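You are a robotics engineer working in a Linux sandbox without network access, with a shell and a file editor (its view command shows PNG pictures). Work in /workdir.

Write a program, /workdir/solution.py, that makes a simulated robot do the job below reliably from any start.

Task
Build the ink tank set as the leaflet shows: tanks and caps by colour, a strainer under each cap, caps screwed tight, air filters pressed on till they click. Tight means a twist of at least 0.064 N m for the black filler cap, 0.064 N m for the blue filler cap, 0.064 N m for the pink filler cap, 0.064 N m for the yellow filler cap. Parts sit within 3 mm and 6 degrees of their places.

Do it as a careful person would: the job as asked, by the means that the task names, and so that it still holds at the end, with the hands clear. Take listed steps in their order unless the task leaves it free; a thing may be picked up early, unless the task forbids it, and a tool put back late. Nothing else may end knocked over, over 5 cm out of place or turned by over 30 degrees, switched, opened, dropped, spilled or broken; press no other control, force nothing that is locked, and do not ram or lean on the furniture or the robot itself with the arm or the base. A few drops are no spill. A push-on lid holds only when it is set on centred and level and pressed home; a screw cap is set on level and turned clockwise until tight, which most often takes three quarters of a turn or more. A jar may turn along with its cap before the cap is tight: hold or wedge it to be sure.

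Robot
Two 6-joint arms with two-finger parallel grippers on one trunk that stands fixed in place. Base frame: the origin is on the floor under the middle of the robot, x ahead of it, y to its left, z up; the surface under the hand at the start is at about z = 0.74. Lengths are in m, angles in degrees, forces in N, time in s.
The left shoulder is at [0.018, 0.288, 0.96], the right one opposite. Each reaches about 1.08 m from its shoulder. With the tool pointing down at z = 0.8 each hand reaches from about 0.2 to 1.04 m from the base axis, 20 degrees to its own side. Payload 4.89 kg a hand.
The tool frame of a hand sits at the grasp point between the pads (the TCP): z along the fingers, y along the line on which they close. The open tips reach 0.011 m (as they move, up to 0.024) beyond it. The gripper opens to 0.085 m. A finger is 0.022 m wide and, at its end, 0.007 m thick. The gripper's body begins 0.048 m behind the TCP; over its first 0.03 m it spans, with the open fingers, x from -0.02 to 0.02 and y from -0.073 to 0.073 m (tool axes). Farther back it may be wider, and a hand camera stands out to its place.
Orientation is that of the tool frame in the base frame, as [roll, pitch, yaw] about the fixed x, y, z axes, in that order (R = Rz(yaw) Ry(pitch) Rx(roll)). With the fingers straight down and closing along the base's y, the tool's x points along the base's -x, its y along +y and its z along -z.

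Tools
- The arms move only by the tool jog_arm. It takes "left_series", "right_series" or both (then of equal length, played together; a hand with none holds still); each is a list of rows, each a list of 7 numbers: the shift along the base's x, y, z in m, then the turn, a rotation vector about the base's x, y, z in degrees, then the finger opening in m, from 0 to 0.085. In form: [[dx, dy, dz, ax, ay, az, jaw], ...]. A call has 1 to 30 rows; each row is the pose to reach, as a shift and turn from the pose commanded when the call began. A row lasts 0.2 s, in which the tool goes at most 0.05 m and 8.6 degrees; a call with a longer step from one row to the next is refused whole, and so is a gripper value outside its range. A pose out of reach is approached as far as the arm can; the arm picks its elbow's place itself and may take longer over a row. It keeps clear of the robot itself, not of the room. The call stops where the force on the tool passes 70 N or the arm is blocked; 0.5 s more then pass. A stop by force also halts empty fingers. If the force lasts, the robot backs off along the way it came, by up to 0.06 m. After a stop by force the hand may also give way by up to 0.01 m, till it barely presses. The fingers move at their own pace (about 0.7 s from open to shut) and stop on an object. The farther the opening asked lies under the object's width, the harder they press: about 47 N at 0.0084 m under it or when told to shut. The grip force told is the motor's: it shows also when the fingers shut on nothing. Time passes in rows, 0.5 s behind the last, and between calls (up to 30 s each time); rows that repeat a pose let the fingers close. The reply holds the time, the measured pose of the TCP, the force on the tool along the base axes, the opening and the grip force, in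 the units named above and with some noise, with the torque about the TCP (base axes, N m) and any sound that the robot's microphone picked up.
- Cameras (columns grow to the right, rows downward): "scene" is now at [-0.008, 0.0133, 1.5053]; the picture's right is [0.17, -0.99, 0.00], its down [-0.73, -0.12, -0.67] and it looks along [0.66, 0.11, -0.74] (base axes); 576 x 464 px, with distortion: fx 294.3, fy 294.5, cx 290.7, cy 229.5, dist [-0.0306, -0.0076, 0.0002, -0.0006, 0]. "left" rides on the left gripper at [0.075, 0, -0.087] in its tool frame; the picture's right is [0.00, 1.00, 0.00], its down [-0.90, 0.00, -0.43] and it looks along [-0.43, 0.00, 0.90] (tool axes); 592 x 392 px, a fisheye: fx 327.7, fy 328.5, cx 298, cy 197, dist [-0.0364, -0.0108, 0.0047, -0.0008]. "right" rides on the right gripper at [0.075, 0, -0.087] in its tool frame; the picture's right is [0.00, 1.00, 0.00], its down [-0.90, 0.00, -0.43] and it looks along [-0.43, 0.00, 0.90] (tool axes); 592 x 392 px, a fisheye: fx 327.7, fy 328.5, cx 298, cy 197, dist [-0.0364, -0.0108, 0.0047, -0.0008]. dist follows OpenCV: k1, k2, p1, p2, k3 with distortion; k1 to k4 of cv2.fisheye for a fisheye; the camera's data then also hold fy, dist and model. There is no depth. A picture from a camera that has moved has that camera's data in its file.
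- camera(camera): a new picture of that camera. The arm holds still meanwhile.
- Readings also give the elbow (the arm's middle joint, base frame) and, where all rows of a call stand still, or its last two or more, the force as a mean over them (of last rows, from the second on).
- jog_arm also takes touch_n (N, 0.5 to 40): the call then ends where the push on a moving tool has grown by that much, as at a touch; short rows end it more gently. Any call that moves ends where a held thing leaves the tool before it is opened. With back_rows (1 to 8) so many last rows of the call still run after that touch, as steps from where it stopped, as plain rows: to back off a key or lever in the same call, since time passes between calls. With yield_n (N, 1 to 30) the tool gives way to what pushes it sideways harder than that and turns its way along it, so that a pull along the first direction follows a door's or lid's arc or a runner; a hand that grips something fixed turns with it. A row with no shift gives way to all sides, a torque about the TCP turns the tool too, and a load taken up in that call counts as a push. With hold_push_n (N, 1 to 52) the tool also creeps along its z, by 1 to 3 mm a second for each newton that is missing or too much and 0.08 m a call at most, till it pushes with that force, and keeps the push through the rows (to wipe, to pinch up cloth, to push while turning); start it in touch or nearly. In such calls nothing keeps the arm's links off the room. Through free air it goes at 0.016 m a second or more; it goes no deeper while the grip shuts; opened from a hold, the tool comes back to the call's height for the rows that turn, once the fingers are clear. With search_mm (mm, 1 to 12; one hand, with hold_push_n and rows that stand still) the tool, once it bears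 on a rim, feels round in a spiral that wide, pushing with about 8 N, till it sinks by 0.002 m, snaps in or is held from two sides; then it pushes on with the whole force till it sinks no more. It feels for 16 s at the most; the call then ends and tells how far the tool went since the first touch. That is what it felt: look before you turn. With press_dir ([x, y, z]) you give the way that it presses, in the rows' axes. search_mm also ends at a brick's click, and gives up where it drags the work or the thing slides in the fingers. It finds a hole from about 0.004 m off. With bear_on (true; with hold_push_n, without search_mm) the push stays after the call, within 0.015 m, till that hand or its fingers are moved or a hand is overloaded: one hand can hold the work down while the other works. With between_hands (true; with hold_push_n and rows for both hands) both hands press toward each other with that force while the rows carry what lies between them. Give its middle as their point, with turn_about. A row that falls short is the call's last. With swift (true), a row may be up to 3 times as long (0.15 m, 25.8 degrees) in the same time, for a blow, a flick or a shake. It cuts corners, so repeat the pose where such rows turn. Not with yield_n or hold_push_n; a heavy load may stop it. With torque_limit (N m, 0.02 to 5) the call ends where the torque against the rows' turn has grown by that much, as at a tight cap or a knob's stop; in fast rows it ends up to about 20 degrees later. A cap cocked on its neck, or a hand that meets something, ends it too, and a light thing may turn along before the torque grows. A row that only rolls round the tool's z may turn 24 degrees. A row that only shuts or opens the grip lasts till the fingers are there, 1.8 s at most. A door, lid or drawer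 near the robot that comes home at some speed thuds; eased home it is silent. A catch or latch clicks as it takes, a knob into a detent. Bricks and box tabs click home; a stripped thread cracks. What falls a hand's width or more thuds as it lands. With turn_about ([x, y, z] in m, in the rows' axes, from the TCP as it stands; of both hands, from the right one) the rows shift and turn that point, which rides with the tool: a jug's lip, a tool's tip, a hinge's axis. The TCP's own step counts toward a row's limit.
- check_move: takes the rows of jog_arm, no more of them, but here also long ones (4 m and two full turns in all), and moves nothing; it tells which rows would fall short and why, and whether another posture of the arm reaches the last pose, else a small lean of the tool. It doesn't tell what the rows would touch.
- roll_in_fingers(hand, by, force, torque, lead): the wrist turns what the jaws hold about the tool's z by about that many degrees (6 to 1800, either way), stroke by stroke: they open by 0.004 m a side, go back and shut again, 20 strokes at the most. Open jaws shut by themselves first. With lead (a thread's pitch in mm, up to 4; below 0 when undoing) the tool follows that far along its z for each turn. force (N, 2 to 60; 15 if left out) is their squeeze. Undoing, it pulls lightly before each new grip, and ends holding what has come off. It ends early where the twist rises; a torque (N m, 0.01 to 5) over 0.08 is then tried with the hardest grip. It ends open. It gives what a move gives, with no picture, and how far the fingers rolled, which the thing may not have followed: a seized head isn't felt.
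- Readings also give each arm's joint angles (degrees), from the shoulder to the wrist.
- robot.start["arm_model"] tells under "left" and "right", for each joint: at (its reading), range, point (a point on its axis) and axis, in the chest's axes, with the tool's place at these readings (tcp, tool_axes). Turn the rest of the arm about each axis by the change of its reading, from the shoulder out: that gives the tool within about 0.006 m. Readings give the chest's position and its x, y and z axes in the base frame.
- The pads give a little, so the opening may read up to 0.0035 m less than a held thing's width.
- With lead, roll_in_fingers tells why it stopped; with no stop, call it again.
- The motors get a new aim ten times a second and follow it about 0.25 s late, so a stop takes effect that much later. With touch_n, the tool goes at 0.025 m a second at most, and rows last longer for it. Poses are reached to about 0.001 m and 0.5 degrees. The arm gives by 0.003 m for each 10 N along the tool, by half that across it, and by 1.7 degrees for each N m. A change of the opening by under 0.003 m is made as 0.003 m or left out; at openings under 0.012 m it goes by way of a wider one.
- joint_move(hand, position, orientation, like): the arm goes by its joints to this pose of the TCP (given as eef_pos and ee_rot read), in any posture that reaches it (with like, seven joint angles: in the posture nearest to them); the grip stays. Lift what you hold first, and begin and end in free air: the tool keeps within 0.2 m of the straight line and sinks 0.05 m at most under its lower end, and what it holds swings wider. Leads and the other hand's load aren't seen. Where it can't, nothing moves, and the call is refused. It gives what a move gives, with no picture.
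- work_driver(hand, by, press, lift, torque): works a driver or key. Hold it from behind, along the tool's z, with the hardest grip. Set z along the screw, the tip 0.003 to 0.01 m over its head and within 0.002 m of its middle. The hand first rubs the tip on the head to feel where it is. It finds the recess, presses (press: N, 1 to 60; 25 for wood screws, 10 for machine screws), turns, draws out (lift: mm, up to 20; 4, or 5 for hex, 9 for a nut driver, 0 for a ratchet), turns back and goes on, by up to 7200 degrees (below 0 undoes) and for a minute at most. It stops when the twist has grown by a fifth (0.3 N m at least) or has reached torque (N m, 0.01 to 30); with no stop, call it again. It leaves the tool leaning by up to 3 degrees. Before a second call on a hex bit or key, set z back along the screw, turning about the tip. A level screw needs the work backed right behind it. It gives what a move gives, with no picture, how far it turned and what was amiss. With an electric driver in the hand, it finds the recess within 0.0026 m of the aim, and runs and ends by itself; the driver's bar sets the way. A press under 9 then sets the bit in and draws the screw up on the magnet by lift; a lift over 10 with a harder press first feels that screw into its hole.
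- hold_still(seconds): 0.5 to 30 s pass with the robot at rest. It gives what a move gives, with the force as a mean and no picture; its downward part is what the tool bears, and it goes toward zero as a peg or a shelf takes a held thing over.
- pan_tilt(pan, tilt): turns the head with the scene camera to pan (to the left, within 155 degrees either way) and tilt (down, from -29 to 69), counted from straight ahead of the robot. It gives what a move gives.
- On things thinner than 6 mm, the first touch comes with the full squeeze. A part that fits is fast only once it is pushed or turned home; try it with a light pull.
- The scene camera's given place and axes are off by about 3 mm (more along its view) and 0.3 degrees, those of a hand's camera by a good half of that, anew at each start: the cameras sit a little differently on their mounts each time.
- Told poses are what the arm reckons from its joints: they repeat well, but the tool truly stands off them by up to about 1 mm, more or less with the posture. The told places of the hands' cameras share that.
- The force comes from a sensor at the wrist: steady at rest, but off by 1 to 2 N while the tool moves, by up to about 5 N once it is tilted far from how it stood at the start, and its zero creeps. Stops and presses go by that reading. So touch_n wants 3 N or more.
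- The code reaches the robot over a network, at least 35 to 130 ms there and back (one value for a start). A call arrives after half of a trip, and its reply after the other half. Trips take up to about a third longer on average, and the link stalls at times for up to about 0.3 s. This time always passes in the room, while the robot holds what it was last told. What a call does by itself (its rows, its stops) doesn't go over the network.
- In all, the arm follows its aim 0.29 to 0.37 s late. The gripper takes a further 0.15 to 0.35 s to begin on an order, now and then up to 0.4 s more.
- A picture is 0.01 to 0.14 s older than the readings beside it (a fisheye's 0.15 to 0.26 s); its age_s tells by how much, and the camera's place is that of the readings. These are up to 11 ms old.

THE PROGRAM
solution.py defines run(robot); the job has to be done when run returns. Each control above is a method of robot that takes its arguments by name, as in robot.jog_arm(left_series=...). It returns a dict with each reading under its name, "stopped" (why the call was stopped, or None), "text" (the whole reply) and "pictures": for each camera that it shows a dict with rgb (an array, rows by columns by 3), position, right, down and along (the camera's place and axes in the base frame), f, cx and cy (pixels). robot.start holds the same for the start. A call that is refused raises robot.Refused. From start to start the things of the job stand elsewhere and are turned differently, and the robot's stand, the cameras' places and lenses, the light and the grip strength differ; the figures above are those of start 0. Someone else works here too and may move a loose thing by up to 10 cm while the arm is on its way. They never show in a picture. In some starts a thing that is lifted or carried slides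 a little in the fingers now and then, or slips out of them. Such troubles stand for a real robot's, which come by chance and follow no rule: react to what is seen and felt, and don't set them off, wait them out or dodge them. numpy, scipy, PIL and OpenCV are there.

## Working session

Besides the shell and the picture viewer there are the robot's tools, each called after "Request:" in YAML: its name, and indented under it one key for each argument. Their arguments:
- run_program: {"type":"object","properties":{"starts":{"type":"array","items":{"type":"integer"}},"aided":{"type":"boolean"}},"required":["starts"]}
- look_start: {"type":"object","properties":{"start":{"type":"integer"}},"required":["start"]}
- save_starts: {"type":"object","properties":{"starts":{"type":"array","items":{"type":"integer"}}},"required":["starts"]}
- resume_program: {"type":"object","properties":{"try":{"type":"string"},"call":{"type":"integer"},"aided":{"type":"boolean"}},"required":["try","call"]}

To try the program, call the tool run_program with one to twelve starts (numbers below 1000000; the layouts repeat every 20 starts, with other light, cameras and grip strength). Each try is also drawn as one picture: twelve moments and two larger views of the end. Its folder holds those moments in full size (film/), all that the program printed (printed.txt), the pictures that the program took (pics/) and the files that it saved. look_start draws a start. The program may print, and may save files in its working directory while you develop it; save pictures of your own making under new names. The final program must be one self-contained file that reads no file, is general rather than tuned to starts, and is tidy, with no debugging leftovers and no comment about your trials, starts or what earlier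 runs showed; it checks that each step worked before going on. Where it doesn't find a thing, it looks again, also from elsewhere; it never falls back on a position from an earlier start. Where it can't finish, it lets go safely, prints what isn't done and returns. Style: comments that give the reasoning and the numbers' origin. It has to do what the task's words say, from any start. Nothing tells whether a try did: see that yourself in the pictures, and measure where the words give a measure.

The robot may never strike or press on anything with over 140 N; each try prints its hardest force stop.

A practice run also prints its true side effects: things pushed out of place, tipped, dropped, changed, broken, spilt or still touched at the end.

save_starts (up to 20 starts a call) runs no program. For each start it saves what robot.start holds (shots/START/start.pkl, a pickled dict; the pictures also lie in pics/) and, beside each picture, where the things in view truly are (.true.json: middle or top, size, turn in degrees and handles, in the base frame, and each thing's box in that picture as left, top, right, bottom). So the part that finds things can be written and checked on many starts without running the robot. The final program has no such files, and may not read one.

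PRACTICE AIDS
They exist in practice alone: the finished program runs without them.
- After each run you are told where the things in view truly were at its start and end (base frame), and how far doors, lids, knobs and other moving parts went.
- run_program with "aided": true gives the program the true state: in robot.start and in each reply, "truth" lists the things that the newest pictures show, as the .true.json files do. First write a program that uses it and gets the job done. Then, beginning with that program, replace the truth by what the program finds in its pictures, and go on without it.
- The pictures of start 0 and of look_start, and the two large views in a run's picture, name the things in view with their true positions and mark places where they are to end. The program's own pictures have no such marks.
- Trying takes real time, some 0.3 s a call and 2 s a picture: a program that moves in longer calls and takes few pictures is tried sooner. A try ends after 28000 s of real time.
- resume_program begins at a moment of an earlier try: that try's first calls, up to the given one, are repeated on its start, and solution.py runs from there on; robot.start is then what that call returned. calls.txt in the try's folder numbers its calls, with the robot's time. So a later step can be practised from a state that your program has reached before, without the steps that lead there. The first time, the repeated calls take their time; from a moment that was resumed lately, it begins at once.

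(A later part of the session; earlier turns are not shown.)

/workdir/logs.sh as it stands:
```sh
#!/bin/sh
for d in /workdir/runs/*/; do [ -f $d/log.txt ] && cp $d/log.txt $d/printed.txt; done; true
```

Request:
run_program:
  starts: [69,70,71,72,73,74,75,76,77,78,81,83]

```text
start 69: the program ran to its end; ended at 400 s after 191 calls; force stops 0; side effects: none; picture: runs/021_start69/film.png
truly, at the start (base frame, m): tank holder middle [0.639, 0.114, 0.754], turned -4.0 degrees; black ink tank middle [0.542, 0.486, 0.786], turned -120.0 degrees; ink strainer middle [0.629, -0.039, 0.752], turned -82.0 degrees; blue ink tank middle [0.547, 0.238, 0.786], turned -139.0 degrees; ink strainer middle [0.738, -0.133, 0.753], turned -14.0 degrees; pink ink tank middle [0.662, 0.605, 0.786], turned -171.0 degrees; ink strainer middle [0.802, -0.135, 0.752], turned -10.0 degrees; yellow ink tank middle [0.596, 0.344, 0.786], turned -109.0 degrees; ink strainer middle [0.804, -0.264, 0.752], turned 31.0 degrees; tank cover plate middle [0.832, 0.421, 0.754], turned -89.0 degrees; black filler cap middle [0.539, -0.067, 0.752], turned 77.0 degrees; air filter middle [0.5, 0.094, 0.75], turned -117.0 degrees; blue filler cap middle [0.594, -0.31, 0.752], turned 155.0 degrees; air filter middle [0.612, -0.116, 0.75], turned 72.0 degrees; pink filler cap middle [0.505, -0.136, 0.752], turned 154.0 degrees; air filter middle [0.659, -0.174, 0.75], turned -66.0 degrees
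truly, at the end (base frame, m): tank holder middle [0.639, 0.114, 0.754], turned -4.0 degrees; black ink tank middle [0.562, 0.128, 0.794], turned -5.0 degrees; ink strainer middle [0.629, -0.039, 0.752], turned -82.0 degrees; blue ink tank middle [0.613, 0.125, 0.794], turned -4.0 degrees; ink strainer middle [0.738, -0.133, 0.753], turned -14.0 degrees; pink ink tank middle [0.665, 0.121, 0.794], turned -4.0 degrees; ink strainer middle [0.802, -0.135, 0.752], turned -10.0 degrees; yellow ink tank middle [0.717, 0.118, 0.794], turned -4.0 degrees; ink strainer middle [0.804, -0.264, 0.752], turned 31.0 degrees; tank cover plate middle [0.764, 0.417, 0.742], turned -88.0 degrees; black filler cap middle [0.539, -0.067, 0.752], turned 77.0 degrees; air filter middle [0.5, 0.094, 0.75], turned -117.0 degrees; blue filler cap middle [0.594, -0.31, 0.752], turned 155.0 degrees; air filter middle [0.612, -0.116, 0.75], turned 72.0 degrees; pink filler cap middle [0.505, -0.136, 0.752], turned 154.0 degrees; air filter middle [0.659, -0.174, 0.75], turned -66.0 degrees
Again, since the cover plate slipped out of the fingers
Again, since the fingers didn't close on the cover plate
Again, since the fingers didn't close on the cover plate
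Again, since the fingers didn't close on the cover plate
Again, since the fingers didn't close on the cover plate
Again, since the fingers didn't close on the cover plate
Again, since the fingers didn't close on the cover plate
Again, since the fingers didn't close on the cover plate
Stopped: the fingers didn't close on the cover plate
END real 770 cpu 84 calls 190

start 70: the program ran to its end; ended at 928 s after 488 calls; force stops 0; side effects: none; picture: runs/021_start70/film.png
truly, at the start (base frame, m): tank holder middle [0.608, 0.255, 0.754], turned 11.0 degrees; black ink tank middle [0.647, 0.668, 0.786], turned -118.0 degrees; ink strainer middle [0.799, 0.334, 0.752], turned -75.0 degrees; blue ink tank middle [0.605, 0.478, 0.786], turned -70.0 degrees; ink strainer middle [0.74, 0.058, 0.753], turned -95.0 degrees; pink ink tank middle [0.763, 0.709, 0.786], turned 146.0 degrees; ink strainer middle [0.865, 0.077, 0.752], turned 66.0 degrees; yellow ink tank middle [0.685, 0.576, 0.786], turned -83.0 degrees; ink strainer middle [0.73, -0.046, 0.753], turned -95.0 degrees; tank cover plate middle [0.821, 0.543, 0.754], turned -104.0 degrees; black filler cap middle [0.556, 0.07, 0.752], turned 55.0 degrees; air filter middle [0.635, 0.159, 0.75], turned 131.0 degrees; blue filler cap middle [0.613, 0.05, 0.752], turned 178.0 degrees; air filter middle [0.675, 0.107, 0.75], turned 110.0 degrees; pink filler cap middle [0.519, 0.155, 0.752], turned 59.0 degrees; air filter middle [0.654, -0.059, 0.75], turned -76.0 degrees
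truly, at the end (base frame, m): tank holder middle [0.609, 0.255, 0.754], turned 11.0 degrees; black ink tank middle [0.531, 0.25, 0.794], turned 11.0 degrees; blue ink tank middle [0.582, 0.259, 0.794], turned 11.0 degrees; pink ink tank middle [0.632, 0.27, 0.794], turned 11.0 degrees; yellow ink tank middle [0.684, 0.279, 0.794], turned 12.0 degrees; tank cover plate middle [0.608, 0.264, 0.82], turned 11.0 degrees; black filler cap middle [0.533, 0.239, 0.838], turned 5.0 degrees; air filter middle [0.527, 0.268, 0.834], turned 83.0 degrees; blue filler cap middle [0.584, 0.248, 0.838], turned 113.0 degrees; air filter middle [0.579, 0.277, 0.834], turned 46.0 degrees; pink filler cap middle [0.634, 0.259, 0.838], turned 40.0 degrees; air filter middle [0.629, 0.287, 0.834], turned -124.0 degrees; yellow filler cap middle [0.686, 0.268, 0.838], turned -17.0 degrees; air filter middle [0.68, 0.296, 0.834], turned 84.0 degrees
END real 1690 cpu 104 calls 487

start 71: the program ran to its end; ended at 926 s after 481 calls; force stops 0; side effects: none; picture: runs/021_start71/film.png
truly, at the start (base frame, m): tank holder middle [0.698, 0.264, 0.754], turned 162.0 degrees; black ink tank middle [0.598, 0.667, 0.786], turned 169.0 degrees; ink strainer middle [0.664, 0.051, 0.752], turned 54.0 degrees; blue ink tank middle [0.469, 0.294, 0.786], turned 53.0 degrees; ink strainer middle [0.53, 0.094, 0.752], turned 99.0 degrees; pink ink tank middle [0.702, 0.689, 0.786], turned -14.0 degrees; ink strainer middle [0.771, -0.066, 0.753], turned -80.0 degrees; yellow ink tank middle [0.571, 0.462, 0.786], turned -152.0 degrees; ink strainer middle [0.765, -0.227, 0.752], turned 20.0 degrees; tank cover plate middle [0.728, 0.498, 0.754], turned -96.0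 degrees; black filler cap middle [0.536, -0.015, 0.752], turned -131.0 degrees; air filter middle [0.504, 0.164, 0.75], turned -27.0 degrees; blue filler cap middle [0.466, -0.027, 0.752], turned 2.0 degrees; air filter middle [0.635, 0.093, 0.75], turned 4.0 degrees; pink filler cap middle [0.58, 0.134, 0.752], turned 25.0 degrees; air filter middle [0.629, -0.045, 0.75], turned -160.0 degrees
truly, at the end (base frame, m): tank holder middle [0.698, 0.264, 0.754], turned 162.0 degrees; black ink tank middle [0.769, 0.231, 0.794], turned 162.0 degrees; blue ink tank middle [0.72, 0.247, 0.794], turned 161.0 degrees; pink ink tank middle [0.671, 0.264, 0.794], turned 162.0 degrees; yellow ink tank middle [0.621, 0.28, 0.794], turned 162.0 degrees; tank cover plate middle [0.695, 0.255, 0.82], turned 162.0 degrees; black filler cap middle [0.773, 0.241, 0.838], turned -20.0 degrees; air filter middle [0.764, 0.214, 0.834], turned 61.0 degrees; blue filler cap middle [0.723, 0.257, 0.838], turned 104.0 degrees; air filter middle [0.714, 0.23, 0.834], turned 91.0 degrees; pink filler cap middle [0.674, 0.274, 0.838], turned 113.0 degrees; air filter middle [0.665, 0.247, 0.834], turned -59.0 degrees; yellow filler cap middle [0.625, 0.29, 0.838], turned 44.0 degrees; air filter middle [0.616, 0.263, 0.834], turned 114.0 degrees; cover rest middle [0.728, 0.498, 0.746], turned -96.0 degrees
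END real 1691 cpu 107 calls 480

start 72: the program ran to its end; ended at 1044 s after 519 calls; force stops 0; side effects: none; picture: runs/021_start72/film.png
truly, at the start (base frame, m): tank holder middle [0.626, 0.129, 0.754], turned -89.0 degrees; black ink tank middle [0.514, 0.525, 0.786], turned -104.0 degrees; ink strainer middle [0.83, 0.022, 0.752], turned 105.0 degrees; blue ink tank middle [0.669, 0.298, 0.786], turned -24.0 degrees; ink strainer middle [0.943, -0.072, 0.752], turned 41.0 degrees; pink ink tank middle [0.603, 0.552, 0.786], turned -40.0 degrees; ink strainer middle [0.9, -0.138, 0.752], turned -92.0 degrees; yellow ink tank middle [0.599, 0.442, 0.786], turned -142.0 degrees; ink strainer middle [0.643, -0.228, 0.752], turned -27.0 degrees; tank cover plate middle [0.804, 0.46, 0.754], turned -100.0 degrees; black filler cap middle [0.509, -0.077, 0.752], turned -98.0 degrees; air filter middle [0.809, 0.07, 0.75], turned 147.0 degrees; blue filler cap middle [0.676, -0.144, 0.752], turned -131.0 degrees; air filter middle [0.556, -0.01, 0.75], turned -5.0 degrees; pink filler cap middle [0.531, 0.045, 0.752], turned 87.0 degrees; air filter middle [0.721, -0.043, 0.75], turned 44.0 degrees
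truly, at the end (base frame, m): tank holder middle [0.626, 0.129, 0.754], turned -89.0 degrees; black ink tank middle [0.634, 0.207, 0.794], turned -89.0 degrees; blue ink tank middle [0.635, 0.155, 0.794], turned -89.0 degrees; pink ink tank middle [0.636, 0.103, 0.794], turned -89.0 degrees; yellow ink tank middle [0.637, 0.051, 0.794], turned -89.0 degrees; tank cover plate middle [0.636, 0.128, 0.82], turned -88.0 degrees; black filler cap middle [0.623, 0.207, 0.838], turned -68.0 degrees; air filter middle [0.654, 0.103, 0.834], turned 163.0 degrees; blue filler cap middle [0.624, 0.155, 0.838], turned -96.0 degrees; air filter middle [0.652, 0.207, 0.834], turned 12.0 degrees; pink filler cap middle [0.625, 0.103, 0.838], turned 118.0 degrees; air filter middle [0.653, 0.155, 0.834], turned 77.0 degrees; yellow filler cap middle [0.626, 0.051, 0.838], turned -107.0 degrees; air filter middle [0.655, 0.051, 0.834], turned 178.0 degrees
Again, since the strainer isn't where it was
END real 1836 cpu 109 calls 518

start 73: the program ran to its end; ended at 1028 s after 545 calls; force stops 0; side effects: none; picture: runs/021_start73/film.png
truly, at the start (base frame, m): tank holder middle [0.668, 0.211, 0.754], turned 64.0 degrees; black ink tank middle [0.485, 0.43, 0.786], turned -44.0 degrees; ink strainer middle [0.704, 0.054, 0.752], turned 154.0 degrees; blue ink tank middle [0.455, 0.31, 0.786], turned 141.0 degrees; ink strainer middle [0.776, 0.0, 0.752], turned -118.0 degrees; pink ink tank middle [0.601, 0.543, 0.786], turned -35.0 degrees; ink strainer middle [0.815, -0.146, 0.752], turned 47.0 degrees; yellow ink tank middle [0.571, 0.388, 0.786], turned 23.0 degrees; ink strainer middle [0.747, -0.134, 0.752], turned -103.0 degrees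; tank cover plate middle [0.71, 0.53, 0.754], turned -90.0 degrees; black filler cap middle [0.539, 0.067, 0.752], turned -114.0 degrees; air filter middle [0.61, 0.055, 0.75], turned 170.0 degrees; blue filler cap middle [0.448, -0.185, 0.752], turned 115.0 degrees; air filter middle [0.627, -0.106, 0.75], turned -146.0 degrees; pink filler cap middle [0.474, 0.138, 0.752], turned 145.0 degrees; air filter middle [0.568, -0.101, 0.75], turned -89.0 degrees
truly, at the end (base frame, m): tank holder middle [0.668, 0.211, 0.754], turned 64.0 degrees; black ink tank middle [0.626, 0.144, 0.794], turned 64.0 degrees; blue ink tank middle [0.649, 0.191, 0.794], turned 64.0 degrees; pink ink tank middle [0.672, 0.238, 0.794], turned 64.0 degrees; yellow ink tank middle [0.694, 0.284, 0.794], turned 64.0 degrees; tank cover plate middle [0.66, 0.214, 0.82], turned 65.0 degrees; black filler cap middle [0.636, 0.139, 0.838], turned -110.0 degrees; air filter middle [0.61, 0.152, 0.834], turned -155.0 degrees; blue filler cap middle [0.659, 0.186, 0.838], turned 134.0 degrees; air filter middle [0.655, 0.246, 0.834], turned -141.0 degrees; pink filler cap middle [0.681, 0.233, 0.838], turned 133.0 degrees; air filter middle [0.633, 0.199, 0.834], turned -85.0 degrees; yellow filler cap middle [0.704, 0.28, 0.838], turned -91.0 degrees; air filter middle [0.678, 0.292, 0.834], turned -38.0 degrees; cover rest middle [0.71, 0.53, 0.746], turned -90.0 degrees
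Again, since the cover plate doesn't go down
Again, since the cover plate doesn't go down
Again, since the cover plate doesn't go down
Again, since the cover plate doesn't go down
Again, since the cover plate doesn't go down
Again, since the cover plate doesn't go down
Again, since the cover plate doesn't go down
Again, since the strainer isn't where it was
Again, since the strainer slipped out of the fingers
END real 1789 cpu 114 calls 544

start 74: the program ran to its end; ended at 1309 s after 610 calls; force stops 0; side effects: none; picture: runs/021_start74/film.png
truly, at the start (base frame, m): tank holder middle [0.728, 0.233, 0.754], turned 148.0 degrees; black ink tank middle [0.591, 0.48, 0.786], turned 174.0 degrees; ink strainer middle [0.881, 0.126, 0.752], turned -13.0 degrees; blue ink tank middle [0.614, 0.398, 0.786], turned -88.0 degrees; ink strainer middle [0.771, 0.009, 0.752], turned -58.0 degrees; pink ink tank middle [0.64, 0.641, 0.786], turned -154.0 degrees; ink strainer middle [0.944, -0.124, 0.752], turned -11.0 degrees; yellow ink tank middle [0.708, 0.463, 0.786], turned 158.0 degrees; ink strainer middle [0.958, -0.184, 0.752], turned 134.0 degrees; tank cover plate middle [0.826, 0.526, 0.754], turned -69.0 degrees; black filler cap middle [0.636, 0.104, 0.752], turned 33.0 degrees; air filter middle [0.699, 0.057, 0.75], turned 15.0 degrees; blue filler cap middle [0.704, -0.09, 0.752], turned -46.0 degrees; air filter middle [0.706, 0.0, 0.75], turned -132.0 degrees; pink filler cap middle [0.66, -0.014, 0.752], turned 73.0 degrees; air filter middle [0.922, -0.037, 0.75], turned -172.0 degrees
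truly, at the end (base frame, m): tank holder middle [0.729, 0.233, 0.754], turned 148.0 degrees; black ink tank middle [0.79, 0.184, 0.794], turned 148.0 degrees; blue ink tank middle [0.745, 0.212, 0.794], turned 147.0 degrees; pink ink tank middle [0.702, 0.239, 0.794], turned 148.0 degrees; yellow ink tank middle [0.658, 0.267, 0.794], turned 147.0 degrees; tank cover plate middle [0.723, 0.225, 0.82], turned 148.0 degrees; black filler cap middle [0.796, 0.193, 0.838], turned 110.0 degrees; air filter middle [0.648, 0.252, 0.834], turned 102.0 degrees; blue filler cap middle [0.751, 0.221, 0.838], turned 42.0 degrees; air filter middle [0.78, 0.168, 0.834], turned -44.0 degrees; pink filler cap middle [0.708, 0.249, 0.838], turned 162.0 degrees; air filter middle [0.693, 0.224, 0.834], turned -84.0 degrees; yellow filler cap middle [0.663, 0.277, 0.838], turned 34.0 degrees; air filter middle [0.736, 0.196, 0.834], turned 15.0 degrees
Again, since the strainer isn't where it was
Again, since there was nothing to touch
Again, since the air filter isn't seen in its place
Again, since the air filter can't be brought into reach
END real 2077 cpu 142 calls 609

start 75: the program ran to its end; ended at 1051 s after 545 calls; force stops 0; side effects: none; picture: runs/021_start75/film.png
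truly, at the start (base frame, m): tank holder middle [0.723, 0.192, 0.754], turned -169.0 degrees; black ink tank middle [0.514, 0.438, 0.786], turned -24.0 degrees; ink strainer middle [0.783, 0.021, 0.752], turned -108.0 degrees; blue ink tank middle [0.63, 0.326, 0.786], turned 99.0 degrees; ink strainer middle [0.846, -0.085, 0.752], turned -22.0 degrees; pink ink tank middle [0.736, 0.533, 0.786], turned 121.0 degrees; ink strainer middle [0.873, -0.13, 0.752], turned -7.0 degrees; yellow ink tank middle [0.592, 0.415, 0.786], turned -100.0 degrees; ink strainer middle [0.719, -0.096, 0.752], turned -71.0 degrees; tank cover plate middle [0.853, 0.455, 0.754], turned -80.0 degrees; black filler cap middle [0.568, -0.184, 0.752], turned -165.0 degrees; air filter middle [0.7, -0.045, 0.75], turned 45.0 degrees; blue filler cap middle [0.646, -0.258, 0.752], turned 45.0 degrees; air filter middle [0.668, -0.103, 0.75], turned 19.0 degrees; pink filler cap middle [0.52, 0.079, 0.752], turned 142.0 degrees; air filter middle [0.666, -0.172, 0.75], turned -29.0 degrees
truly, at the end (base frame, m): tank holder middle [0.723, 0.192, 0.754], turned -169.0 degrees; black ink tank middle [0.801, 0.198, 0.794], turned -170.0 degrees; blue ink tank middle [0.75, 0.188, 0.794], turned -170.0 degrees; pink ink tank middle [0.7, 0.178, 0.794], turned -169.0 degrees; yellow ink tank middle [0.648, 0.168, 0.794], turned -169.0 degrees; tank cover plate middle [0.724, 0.183, 0.82], turned -169.0 degrees; black filler cap middle [0.8, 0.209, 0.838], turned 161.0 degrees; air filter middle [0.805, 0.18, 0.834], turned -4.0 degrees; blue filler cap middle [0.748, 0.199, 0.838], turned 11.0 degrees; air filter middle [0.754, 0.17, 0.834], turned -31.0 degrees; pink filler cap middle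 [0.698, 0.189, 0.838], turned 101.0 degrees; air filter middle [0.703, 0.16, 0.834], turned -78.0 degrees; yellow filler cap middle [0.646, 0.179, 0.838], turned 8.0 degrees; air filter middle [0.651, 0.15, 0.834], turned -50.0 degrees
Again, since the cover plate doesn't go down
Again, since the cover plate doesn't go down
Again, since the cover plate doesn't go down
Again, since the cover plate doesn't go down
END real 1828 cpu 109 calls 544

start 76: the program ran to its end; ended at 1095 s after 529 calls; force stops 0; side effects: none; picture: runs/021_start76/film.png
truly, at the start (base frame, m): tank holder middle [0.619, 0.178, 0.754], turned -1.0 degrees; black ink tank middle [0.518, 0.399, 0.786], turned -26.0 degrees; ink strainer middle [0.757, 0.055, 0.752], turned -93.0 degrees; blue ink tank middle [0.602, 0.321, 0.786], turned 89.0 degrees; ink strainer middle [0.708, -0.147, 0.753], turned -178.0 degrees; pink ink tank middle [0.676, 0.613, 0.786], turned 168.0 degrees; ink strainer middle [0.779, -0.192, 0.752], turned 161.0 degrees; yellow ink tank middle [0.661, 0.435, 0.786], turned 87.0 degrees; ink strainer middle [0.843, -0.289, 0.752], turned -102.0 degrees; tank cover plate middle [0.778, 0.416, 0.754], turned -94.0 degrees; black filler cap middle [0.511, -0.152, 0.752], turned -126.0 degrees; air filter middle [0.498, 0.011, 0.75], turned 13.0 degrees; blue filler cap middle [0.516, -0.291, 0.752], turned 83.0 degrees; air filter middle [0.528, -0.236, 0.75], turned 20.0 degrees; pink filler cap middle [0.482, -0.066, 0.752], turned -20.0 degrees; air filter middle [0.59, -0.247, 0.75], turned -75.0 degrees
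truly, at the end (base frame, m): tank holder middle [0.619, 0.178, 0.754], turned -1.0 degrees; black ink tank middle [0.541, 0.189, 0.794], turned -1.0 degrees; blue ink tank middle [0.594, 0.187, 0.794], turned -1.0 degrees; pink ink tank middle [0.645, 0.187, 0.794], turned -1.0 degrees; yellow ink tank middle [0.697, 0.186, 0.794], turned -1.0 degrees; tank cover plate middle [0.62, 0.187, 0.82], turned -1.0 degrees; black filler cap middle [0.541, 0.178, 0.838], turned -172.0 degrees; air filter middle [0.541, 0.207, 0.834], turned -47.0 degrees; blue filler cap middle [0.593, 0.176, 0.838], turned 51.0 degrees; air filter middle [0.594, 0.205, 0.834], turned -26.0 degrees; pink filler cap middle [0.645, 0.176, 0.838], turned -82.0 degrees; air filter middle [0.645, 0.205, 0.834], turned -120.0 degrees; yellow filler cap middle [0.697, 0.175, 0.838], turned 36.0 degrees; air filter middle [0.698, 0.204, 0.834], turned 152.0 degrees
END real 1892 cpu 112 calls 528

start 77: the program ran to its end; ended at 980 s after 484 calls; force stops 0; side effects: none; picture: runs/021_start77/film.png
truly, at the start (base frame, m): tank holder middle [0.561, 0.188, 0.754], turned 161.0 degrees; black ink tank middle [0.426, 0.434, 0.786], turned 2.0 degrees; ink strainer middle [0.599, 0.02, 0.752], turned 16.0 degrees; blue ink tank middle [0.509, 0.308, 0.786], turned -85.0 degrees; ink strainer middle [0.575, -0.044, 0.752], turned -6.0 degrees; pink ink tank middle [0.475, 0.534, 0.786], turned 138.0 degrees; ink strainer middle [0.646, -0.126, 0.752], turned -110.0 degrees; yellow ink tank middle [0.441, 0.338, 0.786], turned -8.0 degrees; ink strainer middle [0.589, -0.234, 0.752], turned 122.0 degrees; tank cover plate middle [0.628, 0.459, 0.754], turned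 -64.0 degrees; black filler cap middle [0.405, -0.126, 0.752], turned 62.0 degrees; air filter middle [0.494, 0.069, 0.75], turned 6.0 degrees; blue filler cap middle [0.43, -0.23, 0.752], turned -1.0 degrees; air filter middle [0.567, -0.128, 0.75], turned 109.0 degrees; pink filler cap middle [0.484, -0.023, 0.752], turned 56.0 degrees; air filter middle [0.546, -0.084, 0.75], turned -108.0 degrees
truly, at the end (base frame, m): tank holder middle [0.561, 0.188, 0.754], turned 161.0 degrees; black ink tank middle [0.631, 0.154, 0.794], turned 161.0 degrees; blue ink tank middle [0.583, 0.171, 0.794], turned 161.0 degrees; pink ink tank middle [0.533, 0.188, 0.794], turned 161.0 degrees; yellow ink tank middle [0.484, 0.205, 0.794], turned 161.0 degrees; tank cover plate middle [0.557, 0.179, 0.82], turned 161.0 degrees; black filler cap middle [0.635, 0.165, 0.838], turned 178.0 degrees; air filter middle [0.626, 0.137, 0.834], turned 107.0 degrees; blue filler cap middle [0.586, 0.181, 0.838], turned 114.0 degrees; air filter middle [0.527, 0.171, 0.834], turned -135.0 degrees; pink filler cap middle [0.537, 0.198, 0.838], turned 157.0 degrees; air filter middle [0.577, 0.154, 0.834], turned -7.0 degrees; yellow filler cap middle [0.488, 0.215, 0.838], turned 44.0 degrees; air filter middle [0.478, 0.188, 0.834], turned 169.0 degrees; cover rest middle [0.628, 0.459, 0.746], turned -64.0 degrees
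Again, since the blue cap slipped out of the fingers
END real 1721 cpu 101 calls 483

start 78: the program ran to its end; ended at 986 s after 478 calls; force stops 0; side effects: none; picture: runs/021_start78/film.png
truly, at the start (base frame, m): tank holder middle [0.611, 0.121, 0.754], turned -18.0 degrees; black ink tank middle [0.527, 0.535, 0.786], turned -90.0 degrees; ink strainer middle [0.63, 0.018, 0.752], turned 108.0 degrees; blue ink tank middle [0.586, 0.306, 0.786], turned 40.0 degrees; ink strainer middle [0.769, 0.046, 0.752], turned 88.0 degrees; pink ink tank middle [0.636, 0.618, 0.786], turned -21.0 degrees; ink strainer middle [0.73, -0.116, 0.753], turned -90.0 degrees; yellow ink tank middle [0.613, 0.466, 0.786], turned 42.0 degrees; ink strainer middle [0.783, -0.24, 0.752], turned -100.0 degrees; tank cover plate middle [0.714, 0.426, 0.754], turned -96.0 degrees; black filler cap middle [0.48, -0.012, 0.752], turned 89.0 degrees; air filter middle [0.467, 0.028, 0.75], turned 1.0 degrees; blue filler cap middle [0.635, -0.202, 0.752], turned -120.0 degrees; air filter middle [0.66, -0.061, 0.75], turned -149.0 degrees; pink filler cap middle [0.575, -0.074, 0.752], turned 85.0 degrees; air filter middle [0.559, -0.033, 0.75], turned -95.0 degrees
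truly, at the end (base frame, m): tank holder middle [0.611, 0.121, 0.754], turned -18.0 degrees; black ink tank middle [0.54, 0.152, 0.794], turned -18.0 degrees; blue ink tank middle [0.589, 0.137, 0.794], turned -18.0 degrees; pink ink tank middle [0.639, 0.122, 0.794], turned -18.0 degrees; yellow ink tank middle [0.689, 0.105, 0.794], turned -18.0 degrees; tank cover plate middle [0.615, 0.129, 0.82], turned -18.0 degrees; black filler cap middle [0.537, 0.142, 0.838], turned -169.0 degrees; air filter middle [0.546, 0.17, 0.834], turned 103.0 degrees; blue filler cap middle [0.586, 0.127, 0.838], turned -3.0 degrees; air filter middle [0.694, 0.122, 0.834], turned -46.0 degrees; pink filler cap middle [0.636, 0.111, 0.838], turned -170.0 degrees; air filter middle [0.595, 0.154, 0.834], turned 0.0 degrees; yellow filler cap middle [0.685, 0.094, 0.838], turned 13.0 degrees; air filter middle [0.644, 0.139, 0.834], turned 108.0 degrees
Again, since the air filter isn't where it was
END real 1738 cpu 106 calls 477

start 81: the program ran to its end; ended at 969 s after 498 calls; force stops 0; side effects: none; picture: runs/021_start81/film.png
truly, at the start (base frame, m): tank holder middle [0.593, 0.131, 0.754], turned 108.0 degrees; black ink tank middle [0.461, 0.421, 0.786], turned 46.0 degrees; ink strainer middle [0.58, -0.029, 0.752], turned 110.0 degrees; blue ink tank middle [0.399, 0.173, 0.786], turned -176.0 degrees; ink strainer middle [0.7, -0.078, 0.752], turned 113.0 degrees; pink ink tank middle [0.46, 0.536, 0.786], turned -133.0 degrees; ink strainer middle [0.63, -0.216, 0.753], turned -90.0 degrees; yellow ink tank middle [0.389, 0.276, 0.786], turned 50.0 degrees; ink strainer middle [0.7, -0.161, 0.752], turned 5.0 degrees; tank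 cover plate middle [0.636, 0.409, 0.754], turned -85.0 degrees; black filler cap middle [0.362, -0.163, 0.752], turned -24.0 degrees; air filter middle [0.58, -0.075, 0.75], turned 48.0 degrees; blue filler cap middle [0.394, -0.302, 0.752], turned -83.0 degrees; air filter middle [0.538, -0.039, 0.75], turned 163.0 degrees; pink filler cap middle [0.427, 0.011, 0.752], turned -174.0 degrees; air filter middle [0.449, -0.18, 0.75], turned 136.0 degrees
truly, at the end (base frame, m): tank holder middle [0.593, 0.131, 0.754], turned 108.0 degrees; black ink tank middle [0.609, 0.054, 0.794], turned 107.0 degrees; blue ink tank middle [0.592, 0.104, 0.794], turned 108.0 degrees; pink ink tank middle [0.576, 0.153, 0.794], turned 108.0 degrees; yellow ink tank middle [0.56, 0.202, 0.794], turned 108.0 degrees; tank cover plate middle [0.583, 0.128, 0.82], turned 108.0 degrees; black filler cap middle [0.619, 0.058, 0.838], turned 40.0 degrees; air filter middle [0.559, 0.148, 0.834], turned 96.0 degrees; blue filler cap middle [0.603, 0.107, 0.838], turned 2.0 degrees; air filter middle [0.591, 0.049, 0.834], turned -165.0 degrees; pink filler cap middle [0.587, 0.157, 0.838], turned -126.0 degrees; air filter middle [0.575, 0.098, 0.834], turned -160.0 degrees; yellow filler cap middle [0.57, 0.206, 0.838], turned 18.0 degrees; air filter middle [0.543, 0.197, 0.834], turned -1.0 degrees; cover rest middle [0.636, 0.409, 0.746], turned -85.0 degrees
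END real 1650 cpu 92 calls 497

start 83: the program ran to its end; ended at 1119 s after 550 calls; force stops 0; side effects: none; picture: runs/021_start83/film.png
truly, at the start (base frame, m): tank holder middle [0.811, 0.201, 0.754], turned 54.0 degrees; black ink tank middle [0.66, 0.514, 0.786], turned 101.0 degrees; ink strainer middle [0.884, -0.002, 0.752], turned -11.0 degrees; blue ink tank middle [0.661, 0.393, 0.786], turned 98.0 degrees; ink strainer middle [0.759, -0.141, 0.752], turned 10.0 degrees; pink ink tank middle [0.614, 0.599, 0.786], turned 151.0 degrees; ink strainer middle [0.71, -0.152, 0.752], turned -23.0 degrees; yellow ink tank middle [0.756, 0.463, 0.786], turned -73.0 degrees; ink strainer middle [0.892, -0.151, 0.752], turned 158.0 degrees; tank cover plate middle [0.88, 0.436, 0.754], turned -88.0 degrees; black filler cap middle [0.766, 0.034, 0.752], turned 114.0 degrees; air filter middle [0.637, 0.098, 0.75], turned 147.0 degrees; blue filler cap middle [0.624, -0.139, 0.752], turned 60.0 degrees; air filter middle [0.683, -0.05, 0.75], turned 27.0 degrees; pink filler cap middle [0.605, -0.034, 0.752], turned -27.0 degrees; air filter middle [0.69, -0.21, 0.75], turned 148.0 degrees
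truly, at the end (base frame, m): tank holder middle [0.811, 0.201, 0.754], turned 54.0 degrees; black ink tank middle [0.758, 0.143, 0.794], turned 54.0 degrees; blue ink tank middle [0.788, 0.185, 0.794], turned 54.0 degrees; pink ink tank middle [0.819, 0.227, 0.794], turned 54.0 degrees; yellow ink tank middle [0.849, 0.269, 0.794], turned 54.0 degrees; tank cover plate middle [0.803, 0.206, 0.82], turned 54.0 degrees; black filler cap middle [0.767, 0.136, 0.838], turned 107.0 degrees; air filter middle [0.743, 0.154, 0.834], turned 126.0 degrees; blue filler cap middle [0.797, 0.178, 0.838], turned 54.0 degrees; air filter middle [0.774, 0.195, 0.834], turned 22.0 degrees; pink filler cap middle [0.828, 0.221, 0.838], turned -31.0 degrees; air filter middle [0.804, 0.238, 0.834], turned 142.0 degrees; yellow filler cap middle [0.858, 0.263, 0.838], turned 145.0 degrees; air filter middle [0.834, 0.28, 0.834], turned 17.0 degrees
Again, since the pink tank slipped out of the fingers
Again, since the strainer slipped out of the fingers
END real 1841 cpu 117 calls 549
```

```bash
cd /workdir && ./logs.sh; python3 summ.py runs/021_*
```

```text
== runs/021_start69 END real 770 cpu 84 calls 190
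 tan:1 tan:1 tan:1 tan:1
  cover plate t232 p0: L182 !the cover plate slipped out of the fingers; L186 find; L202 !the fingers didn't close on the cover plate; L218 !the fingers didn't close on the cover plate; L234 !the fingers didn't close on the cover plate; L250 !the fingers didn't close on the cover plate; L266 !the fingers didn't close on the cover plate; L282 !the fingers didn't close on the cover plate; L298 !the fingers didn't close on the cover plate; L299 Stopped: the fingers didn't close on the cover plate

== runs/021_start70 END real 1690 cpu 104 calls 487
 tan:2 tan:1 tan:1 tan:1 pla:1 str:1 str:1 str:1 str:1 cap:1 cap:1 cap:1 cap:1 fil:1 fil:1 fil:1 fil:1
== runs/021_start71 END real 1691 cpu 107 calls 480
 tan:1 tan:1 tan:2 tan:1 pla:1 str:1 str:1 str:1
  strainer 3 t352 p1: L295 relocate; L348 SLIDE (-0.3 0.5 44.8) [-0.1 -0.1  0. ]
 cap:1 cap:1 cap:1 cap:1 fil:1 fil:1 fil:1 fil:1
== runs/021_start72 END real 1836 cpu 109 calls 518
 tan:1 tan:1 tan:1 tan:1 pla:1 str:1 str:1
  strainer 2 t326 p1: L264 relocate
  strainer 3 t396 p1: L315 relocate; L363 !the strainer isn't where it was; L367 relocate
 cap:1 cap:1 cap:1 cap:1 fil:1 fil:1 fil:1 fil:1
== runs/021_start73 END real 1789 cpu 114 calls 544
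 tan:2 tan:1 tan:1 tan:2
  cover plate t217 p1: L203 SLIDE (-0.1 0.6 22.8) [ -0.5   0.4 179.9]; L217 !the cover plate doesn't go down; L232 !the cover plate doesn't go down; L247 !the cover plate doesn't go down; L262 !the cover plate doesn't go down; L277 !the cover plate doesn't go down; L294 !the cover plate doesn't go down; L309 !the cover plate doesn't go down
 str:1
  strainer 1 t385 p1: L374 !the strainer isn't where it was
 str:1
  strainer 3 t455 p1: L436 relocate; L455 !the strainer slipped out of the fingers; L459 find
 cap:1 cap:1 cap:1 cap:1 fil:1 fil:1 fil:1 fil:1
== runs/021_start74 END real 2077 cpu 142 calls 609
 tan:1 tan:1 tan:1 tan:1 pla:1
  strainer 0 t272 p1: L217 !the strainer isn't where it was
  strainer 1 t314 p1: L249 relocate
  strainer 2 t392 p1: L302 relocate
  strainer 3 t467 p1: L355 find; L360 relocate
 cap:1 cap:1 cap:1 cap:1
  air filter 0 t904 p2: L678 SLIDE (-1.1 0.5 34.7) [0.  5.5 0. ]; L684 heard thud; L690 !there was nothing to touch; L699 !the air filter isn't seen in its place
 fil:1
  air filter 2 t1033 p1: L776 relocate
  air filter 3 t1124 p1: L837 find; L842 relocate; L849 find; L854 relocate; L886 SLIDE (12.5 -0.2 18.5) [ 0.1 90.7  0.1]; L892 relocate; L914 !the air filter can't be brought into reach

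== runs/021_start75 END real 1828 cpu 109 calls 544
 tan:1 tan:1 tan:1 tan:1
  cover plate t208 p1: L194 !the cover plate doesn't go down; L211 !the cover plate doesn't go down; L228 !the cover plate doesn't go down; L243 !the cover plate doesn't go down
 str:1 str:1
  strainer 2 t374 p1: L328 relocate
  strainer 3 t443 p1: L379 relocate
 cap:1 cap:1 cap:1 cap:1 fil:1 fil:1 fil:1
  air filter 3 t964 p1: L771 relocate; L825 SLIDE (-0.5 0.3 33.2) [ 0.2 -1.5 -0. ]

== runs/021_start76 END real 1892 cpu 112 calls 528
 tan:1 tan:1 tan:1 tan:1 pla:1 str:1 str:1
  strainer 2 t346 p1: L265 relocate
  strainer 3 t418 p1: L317 relocate
 cap:1
  blue cap 1 t574 p1: L424 relocate
 cap:1 cap:1 fil:1 fil:1 fil:1
  air filter 3 t1002 p1: L730 relocate

== runs/021_start77 END real 1721 cpu 101 calls 483

  black tank 0 t28 p1: L86 SLIDE (-0.3 0.5 72.9) [   0.4    0.1 -180. ]
 tan:1 tan:1 tan:1 pla:3 str:1 str:1 str:1 str:1 cap:1
  blue cap 1 t499 p2: L413 !the blue cap slipped out of the fingers; L417 find
 cap:1 cap:1 fil:1 fil:1 fil:1
  air filter 3 t928 p1: L743 SLIDE (-1.0 0.4 31.6) [0.1 0.1 0. ]

== runs/021_start78 END real 1738 cpu 106 calls 477
 tan:1 tan:1 tan:1 tan:1 pla:1 str:1 str:1 str:1
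  strainer 3 t369 p1: L291 relocate
 cap:1 cap:1 cap:1 cap:1 fil:1
  air filter 1 t836 p1: L609 !the air filter isn't where it was
 fil:1 fil:1
== runs/021_start81 END real 1650 cpu 92 calls 497
 tan:1 tan:1 tan:1
  yellow tank 3 t173 p1: L136 relocate
 pla:1 str:1 str:1 str:1 str:1 cap:1
  blue cap 1 t507 p1: L400 relocate
 cap:1 cap:1 fil:1 fil:1 fil:1 fil:1
== runs/021_start83 END real 1841 cpu 117 calls 549
 tan:3 tan:3
  pink tank 2 t154 p1: L135 !the pink tank slipped out of the fingers; L139 find
  yellow tank 3 t218 p1: L201 SLIDE (-0.7 0.7 72.2) [-0.3 -0.6 -0.1]
 pla:1 str:1 str:1
  strainer 2 t385 p1: L319 relocate
  strainer 3 t464 p1: L371 relocate; L387 !the strainer slipped out of the fingers; L391 find; L397 relocate
 cap:1 cap:1 cap:1
  yellow cap 3 t815 p1: L645 SLIDE (-0.6 0.4 31.5) [0.  0.5 0. ]
 fil:1 fil:1 fil:1
  air filter 3 t1027 p1: L799 relocate
```

View /workdir/runs/021_start69/film.png

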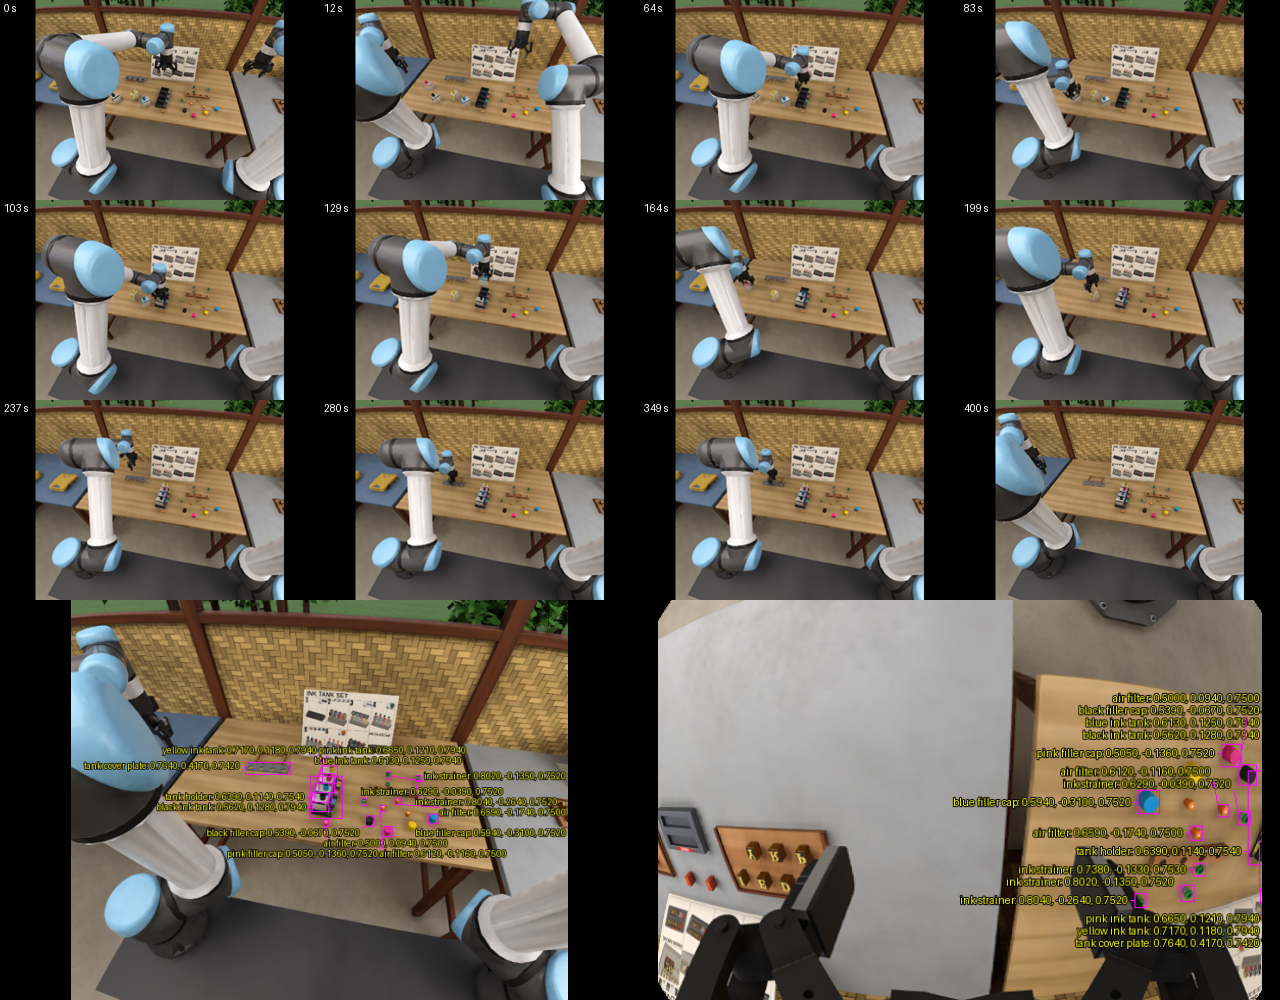

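```bash
cd /workdir && sed -n 164,236p runs/021_start69/printed.txt | cut -c1-230
```

```text
>> install ['cover plate', ''] cpu 81
>> pick ['cover plate', ''] cpu 81
  #97 r635 t236 l travel<pick<fetch n13  -> (832.1 419.4 885.8) y-88.7 l0.1 F[ 0.1 -0.1 -0.1] Tz-0.010 w67.9/67.0 g0 
  #98 l cam look<pick<fetch r636
    fit confirm<sight<pick 0.93/528 [-2.55 -0.17  0.16  0.04 -0.07 -0.2 ] (831.6 421.4 752.1) y-88.9 l0.1
  #99 r637 t237 l travel<pick<fetch n4  -> (831.5 421.4 886.6) y-88.7 l0.1 F[-0.2 -0.1  0.2] Tz-0.010 w67.9/67.0 g0 
  #100 r640 t242 l travel<pick<fetch n21 {'touch_n': 6} -> (831.4 421.2 787.9) y-88.7 l0.1 F[0.  0.5 0.3] Tz0.010 w67.9/67.0 g0 
  #101 l cam look<pick<fetch r641
    fit confirm<sight<pick 0.90/418 [ 0.25 -0.41  0.13  0.06 -0.06 -0.  ] (831.2 421.2 752.2) y-88.9 l0.1
  #102 r642 t244 l pick<fetch n1  -> (831.4 421.2 788.0) y-88.7 l0.1 F[0.  0.2 0.4] Tz0.000 w67.9/67.0 g0 
  #103 r643 t245 l pick<fetch n5 {'touch_n': 5} -> (831.4 421.2 769.8) y-88.7 l0.1 F[-0.3  0.3  0.3] Tz0.000 w67.9/67.0 g0 
  #104 r644 t247 l set_jaw<pick<fetch n3  -> (831.3 421.1 769.9) y-89.2 l0.1 F[-0.3  0.2  0.7] Tz0.020 w55.3/49.0 g33 
  #105 l cam look<pick<fetch r645
    fit fit_in_fingers<pick<fetch 0.92/303 [-0.05 -0.29  0.07  0.04 -0.11 -0.06] (831.0 421.2 752.3) y-88.9 l0.2
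  #106 r647 t248 l pick<fetch n2  -> (831.2 421.0 789.1) y-89.2 l0.1 F[-0.1  0.1 -0.5] Tz-0.030 w55.3/49.0 g33 
    held (0.0 -0.3 17.7) [ 0.  -0.1 -0.3] ref (0.1 -0.3 17.6) [-0.  -0.2 -0.3]
>> insert ['left', 'cover plate', '', ''] cpu 81
  #107 r648 t250 l travel<view_set<insert n16  -> (734.8 387.5 802.6) y-61.7 l0.3 F[-0.3  0.6 -0.1] Tz-0.010 w49.3/49.0 g0 ['stopped in row 5 (left hand): the held thing left the tool; the commanded pose is now the measured one']
Again, since the cover plate slipped out of the fingers
>> free_hands [] cpu 81
  #108 r650 t252 l set_jaw<let_go<free_hands n3  -> (734.7 387.2 802.6) y-61.8 l0.2 F[0.1 0.8 0.1] Tz0.000 w61.2/61.3 g0 
  #109 r651 t254 l rise<free_hands n4  -> (734.8 387.2 886.7) y-61.8 l0.2 F[-0.2  0.5  0.1] Tz-0.030 w61.2/61.3 g0 
>> find ['cover plate'] cpu 81
  #110 r653 t257 l travel<find<fetch n12  -> (734.4 387.4 999.7) y8.6 l15.0 F[-1.1 -0.5  0.1] Tz-0.030 w85.1/85.0 g0 
  #111 l cam look<look<find r654
>> locate [''] cpu 81
    at cover plate (763.4 416.5 740.0) y-89.1 l0.0
>> pick ['cover plate', ''] cpu 83
  #112 r658 t263 l travel<pick<fetch n16  -> (763.2 416.9 885.3) y-89.3 l0.1 F[-0.3  0.2  0.7] Tz0.000 w67.2/67.0 g0 
  #113 l cam look<pick<fetch r659
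    fit confirm<sight<pick 0.90/528 [-0.98 -0.08 -0.12  0.03  0.03  0.01] (763.3 417.5 739.9) y-89.1 l0.1
  #114 r660 t265 l travel<pick<fetch n4  -> (763.2 417.9 887.0) y-89.2 l0.1 F[-0.2  0.1  0.1] Tz0.000 w67.2/67.0 g0 
  #115 r663 t271 l travel<pick<fetch n24 {'touch_n': 6} -> (763.6 417.5 775.4) y-89.2 l0.1 F[-0.5 -0.1  0.5] Tz0.010 w67.2/67.0 g0 
  #116 l cam look<pick<fetch r664
    fit confirm<sight<pick 0.90/416 [ 0.56  0.02  0.16  0.05 -0.16  0.07] (763.3 416.9 740.1) y-89.0 l0.1
  #117 r665 t272 l pick<fetch n1  -> (763.8 416.8 775.4) y-89.2 l0.1 F[-0.3  0.2  0.6] Tz0.010 w67.2/67.0 g0 
  #118 r666 t273 l pick<fetch n4 {'touch_n': 5} -> (763.0 416.7 762.4) y-88.9 l0.3 F[-0.1 -0.1  0.5] Tz0.010 w67.2/67.0 g0 
  #119 r672 t280 l set_jaw<pick<fetch n3  -> (763.1 416.7 765.9) y-88.9 l0.2 F[-1.1  0.   7. ] Tz-0.030 w49.7/49.0 g1 
Again, since the fingers didn't close on the cover plate
>> free_hands [] cpu 83
  #120 r674 t280 l ease<let_go<free_hands n1  -> (763.2 416.7 766.0) y-88.9 l0.2 F[-0.9  0.2  4.5] Tz-0.010 w49.3/49.0 g0 
  #121 r676 t283 l set_jaw<let_go<free_hands n3  -> (763.2 416.7 766.1) y-88.9 l0.2 F[-0.2  0.4  0.1] Tz-0.020 w61.2/61.3 g0 
  #122 r677 t284 l rise<free_hands n5  -> (763.2 416.6 885.2) y-88.9 l0.2 F[0.  0.6 0. ] Tz-0.020 w61.2/61.3 g0 
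>> pick ['cover plate', ''] cpu 83
  #123 r678 t286 l travel<pick<fetch n4  -> (762.9 416.4 885.8) y-88.9 l0.2 F[0.2 0.1 0.3] Tz-0.010 w67.2/67.0 g0 
  #124 l cam look<pick<fetch r679
    fit confirm<sight<pick 0.92/528 [-0.51 -0.09 -0.16  0.03  0.14 -0.08] (763.2 417.4 739.9) y-89.1 l0.1
  #125 r680 t288 l travel<pick<fetch n4  -> (762.9 417.6 886.9) y-88.9 l0.2 F[0.1 0.1 0.4] Tz-0.020 w67.2/67.0 g0 
  #126 r682 t294 l travel<pick<fetch n24 {'touch_n': 6} -> (763.3 417.4 775.6) y-88.9 l0.2 F[-0.3  0.1  0.4] Tz0.020 w67.2/67.0 g0 
  #127 l cam look<pick<fetch r683
    fit confirm<sight<pick 0.87/418 [ 0.19 -0.    0.06  0.05 -0.06  0.01] (763.2 417.3 740.0) y-89.1 l0.2
  #128 r684 t295 l pick<fetch n1  -> (763.3 417.4 775.6) y-88.9 l0.2 F[-0.2 -0.1  0.5] Tz0.020 w67.2/67.0 g0 
  #129 r685 t296 l pick<fetch n4 {'touch_n': 5} -> (763.4 417.5 762.1) y-88.9 l0.2 F[-0.2  0.2  0.4] Tz0.000 w67.2/67.0 g0 
  #130 r687 t298 l set_jaw<pick<fetch n3  -> (763.6 417.3 765.8) y-89.4 l0.2 F[-0.9  0.   7.7] Tz-0.010 w49.7/49.0 g2 
Again, since the fingers didn't close on the cover plate
>> free_hands [] cpu 83
  #131 r689 t299 l ease<let_go<free_hands n1  -> (763.7 417.3 766.0) y-89.4 l0.1 F[-1.4  0.1  4.5] Tz-0.020 w49.3/49.0 g1 
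  #132 r691 t301 l set_jaw<let_go<free_hands n3  -> (763.8 417.3 766.1) y-89.4 l0.1 F[ 0.   0.2 -0.1] Tz-0.010 w61.2/61.3 g0 
  #133 r691 t303 l rise<free_hands n5  -> (762.9 417.1 885.7) y-89.4 l0.1 F[ 0.1  0.5 -0.2] Tz-0.020 w61.2/61.3 g0 
>> pick ['cover plate', ''] cpu 83
  #134 r692 t305 l travel<pick<fetch n4  -> (763.5 417.6 885.4) y-89.0 l0.4 F[-0.4  0.   0.1] Tz-0.010 w67.2/67.0 g0 
  #135 l cam look<pick<fetch r693
    fit confirm<sight<pick 0.90/524 [-0.27  1.01 -0.03  0.01 -0.01 -0.16] (764.2 417.5 739.9) y-89.3 l0.2
  #136 r694 t306 l travel<pick<fetch n4  -> (764.1 417.6 886.9) y-89.0 l0.3 F[-0.8  0.1  0.3] Tz-0.010 w67.2/67.0 g0 
  #137 r697 t312 l travel<pick<fetch n24 {'touch_n': 6} -> (764.3 417.5 775.3) y-89.0 l0.3 F[0.  0.  0.3] Tz0.010 w67.2/67.0 g0 
  #138 l cam look<pick<fetch r698
    fit confirm<sight<pick 0.90/414 [ 0.4  -0.31 -0.01  0.   -0.07  0.01] (763.9 417.1 739.9) y-89.2 l0.2
  #139 r699 t313 l pick<fetch n1  -> (764.3 417.5 775.4) y-89.0 l0.4 F[0.1 0.1 0.4] Tz0.010 w67.2/67.0 g0 
  #140 r700 t315 l pick<fetch n4 {'touch_n': 5} -> (763.6 417.3 762.5) y-89.5 l0.4 F[-0.1  0.3  0.6] Tz0.000 w67.2/67.0 g0 
  #141 r702 t317 l set_jaw<pick<fetch n3  -> (764.0 417.4 765.7) y-89.5 l0.3 F[-1.   0.1  6.6] Tz-0.010 w49.7/49.0 g1 
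Again, since the fingers didn't close on the cover plate
>> free_hands [] cpu 83
  #142 r703 t318 l ease<let_go<free_hands n1  -> (764.1 417.4 765.7) y-89.5 l0.2 F[-1.4  0.1  4.6] Tz-0.010 w49.7/49.0 g1 
```

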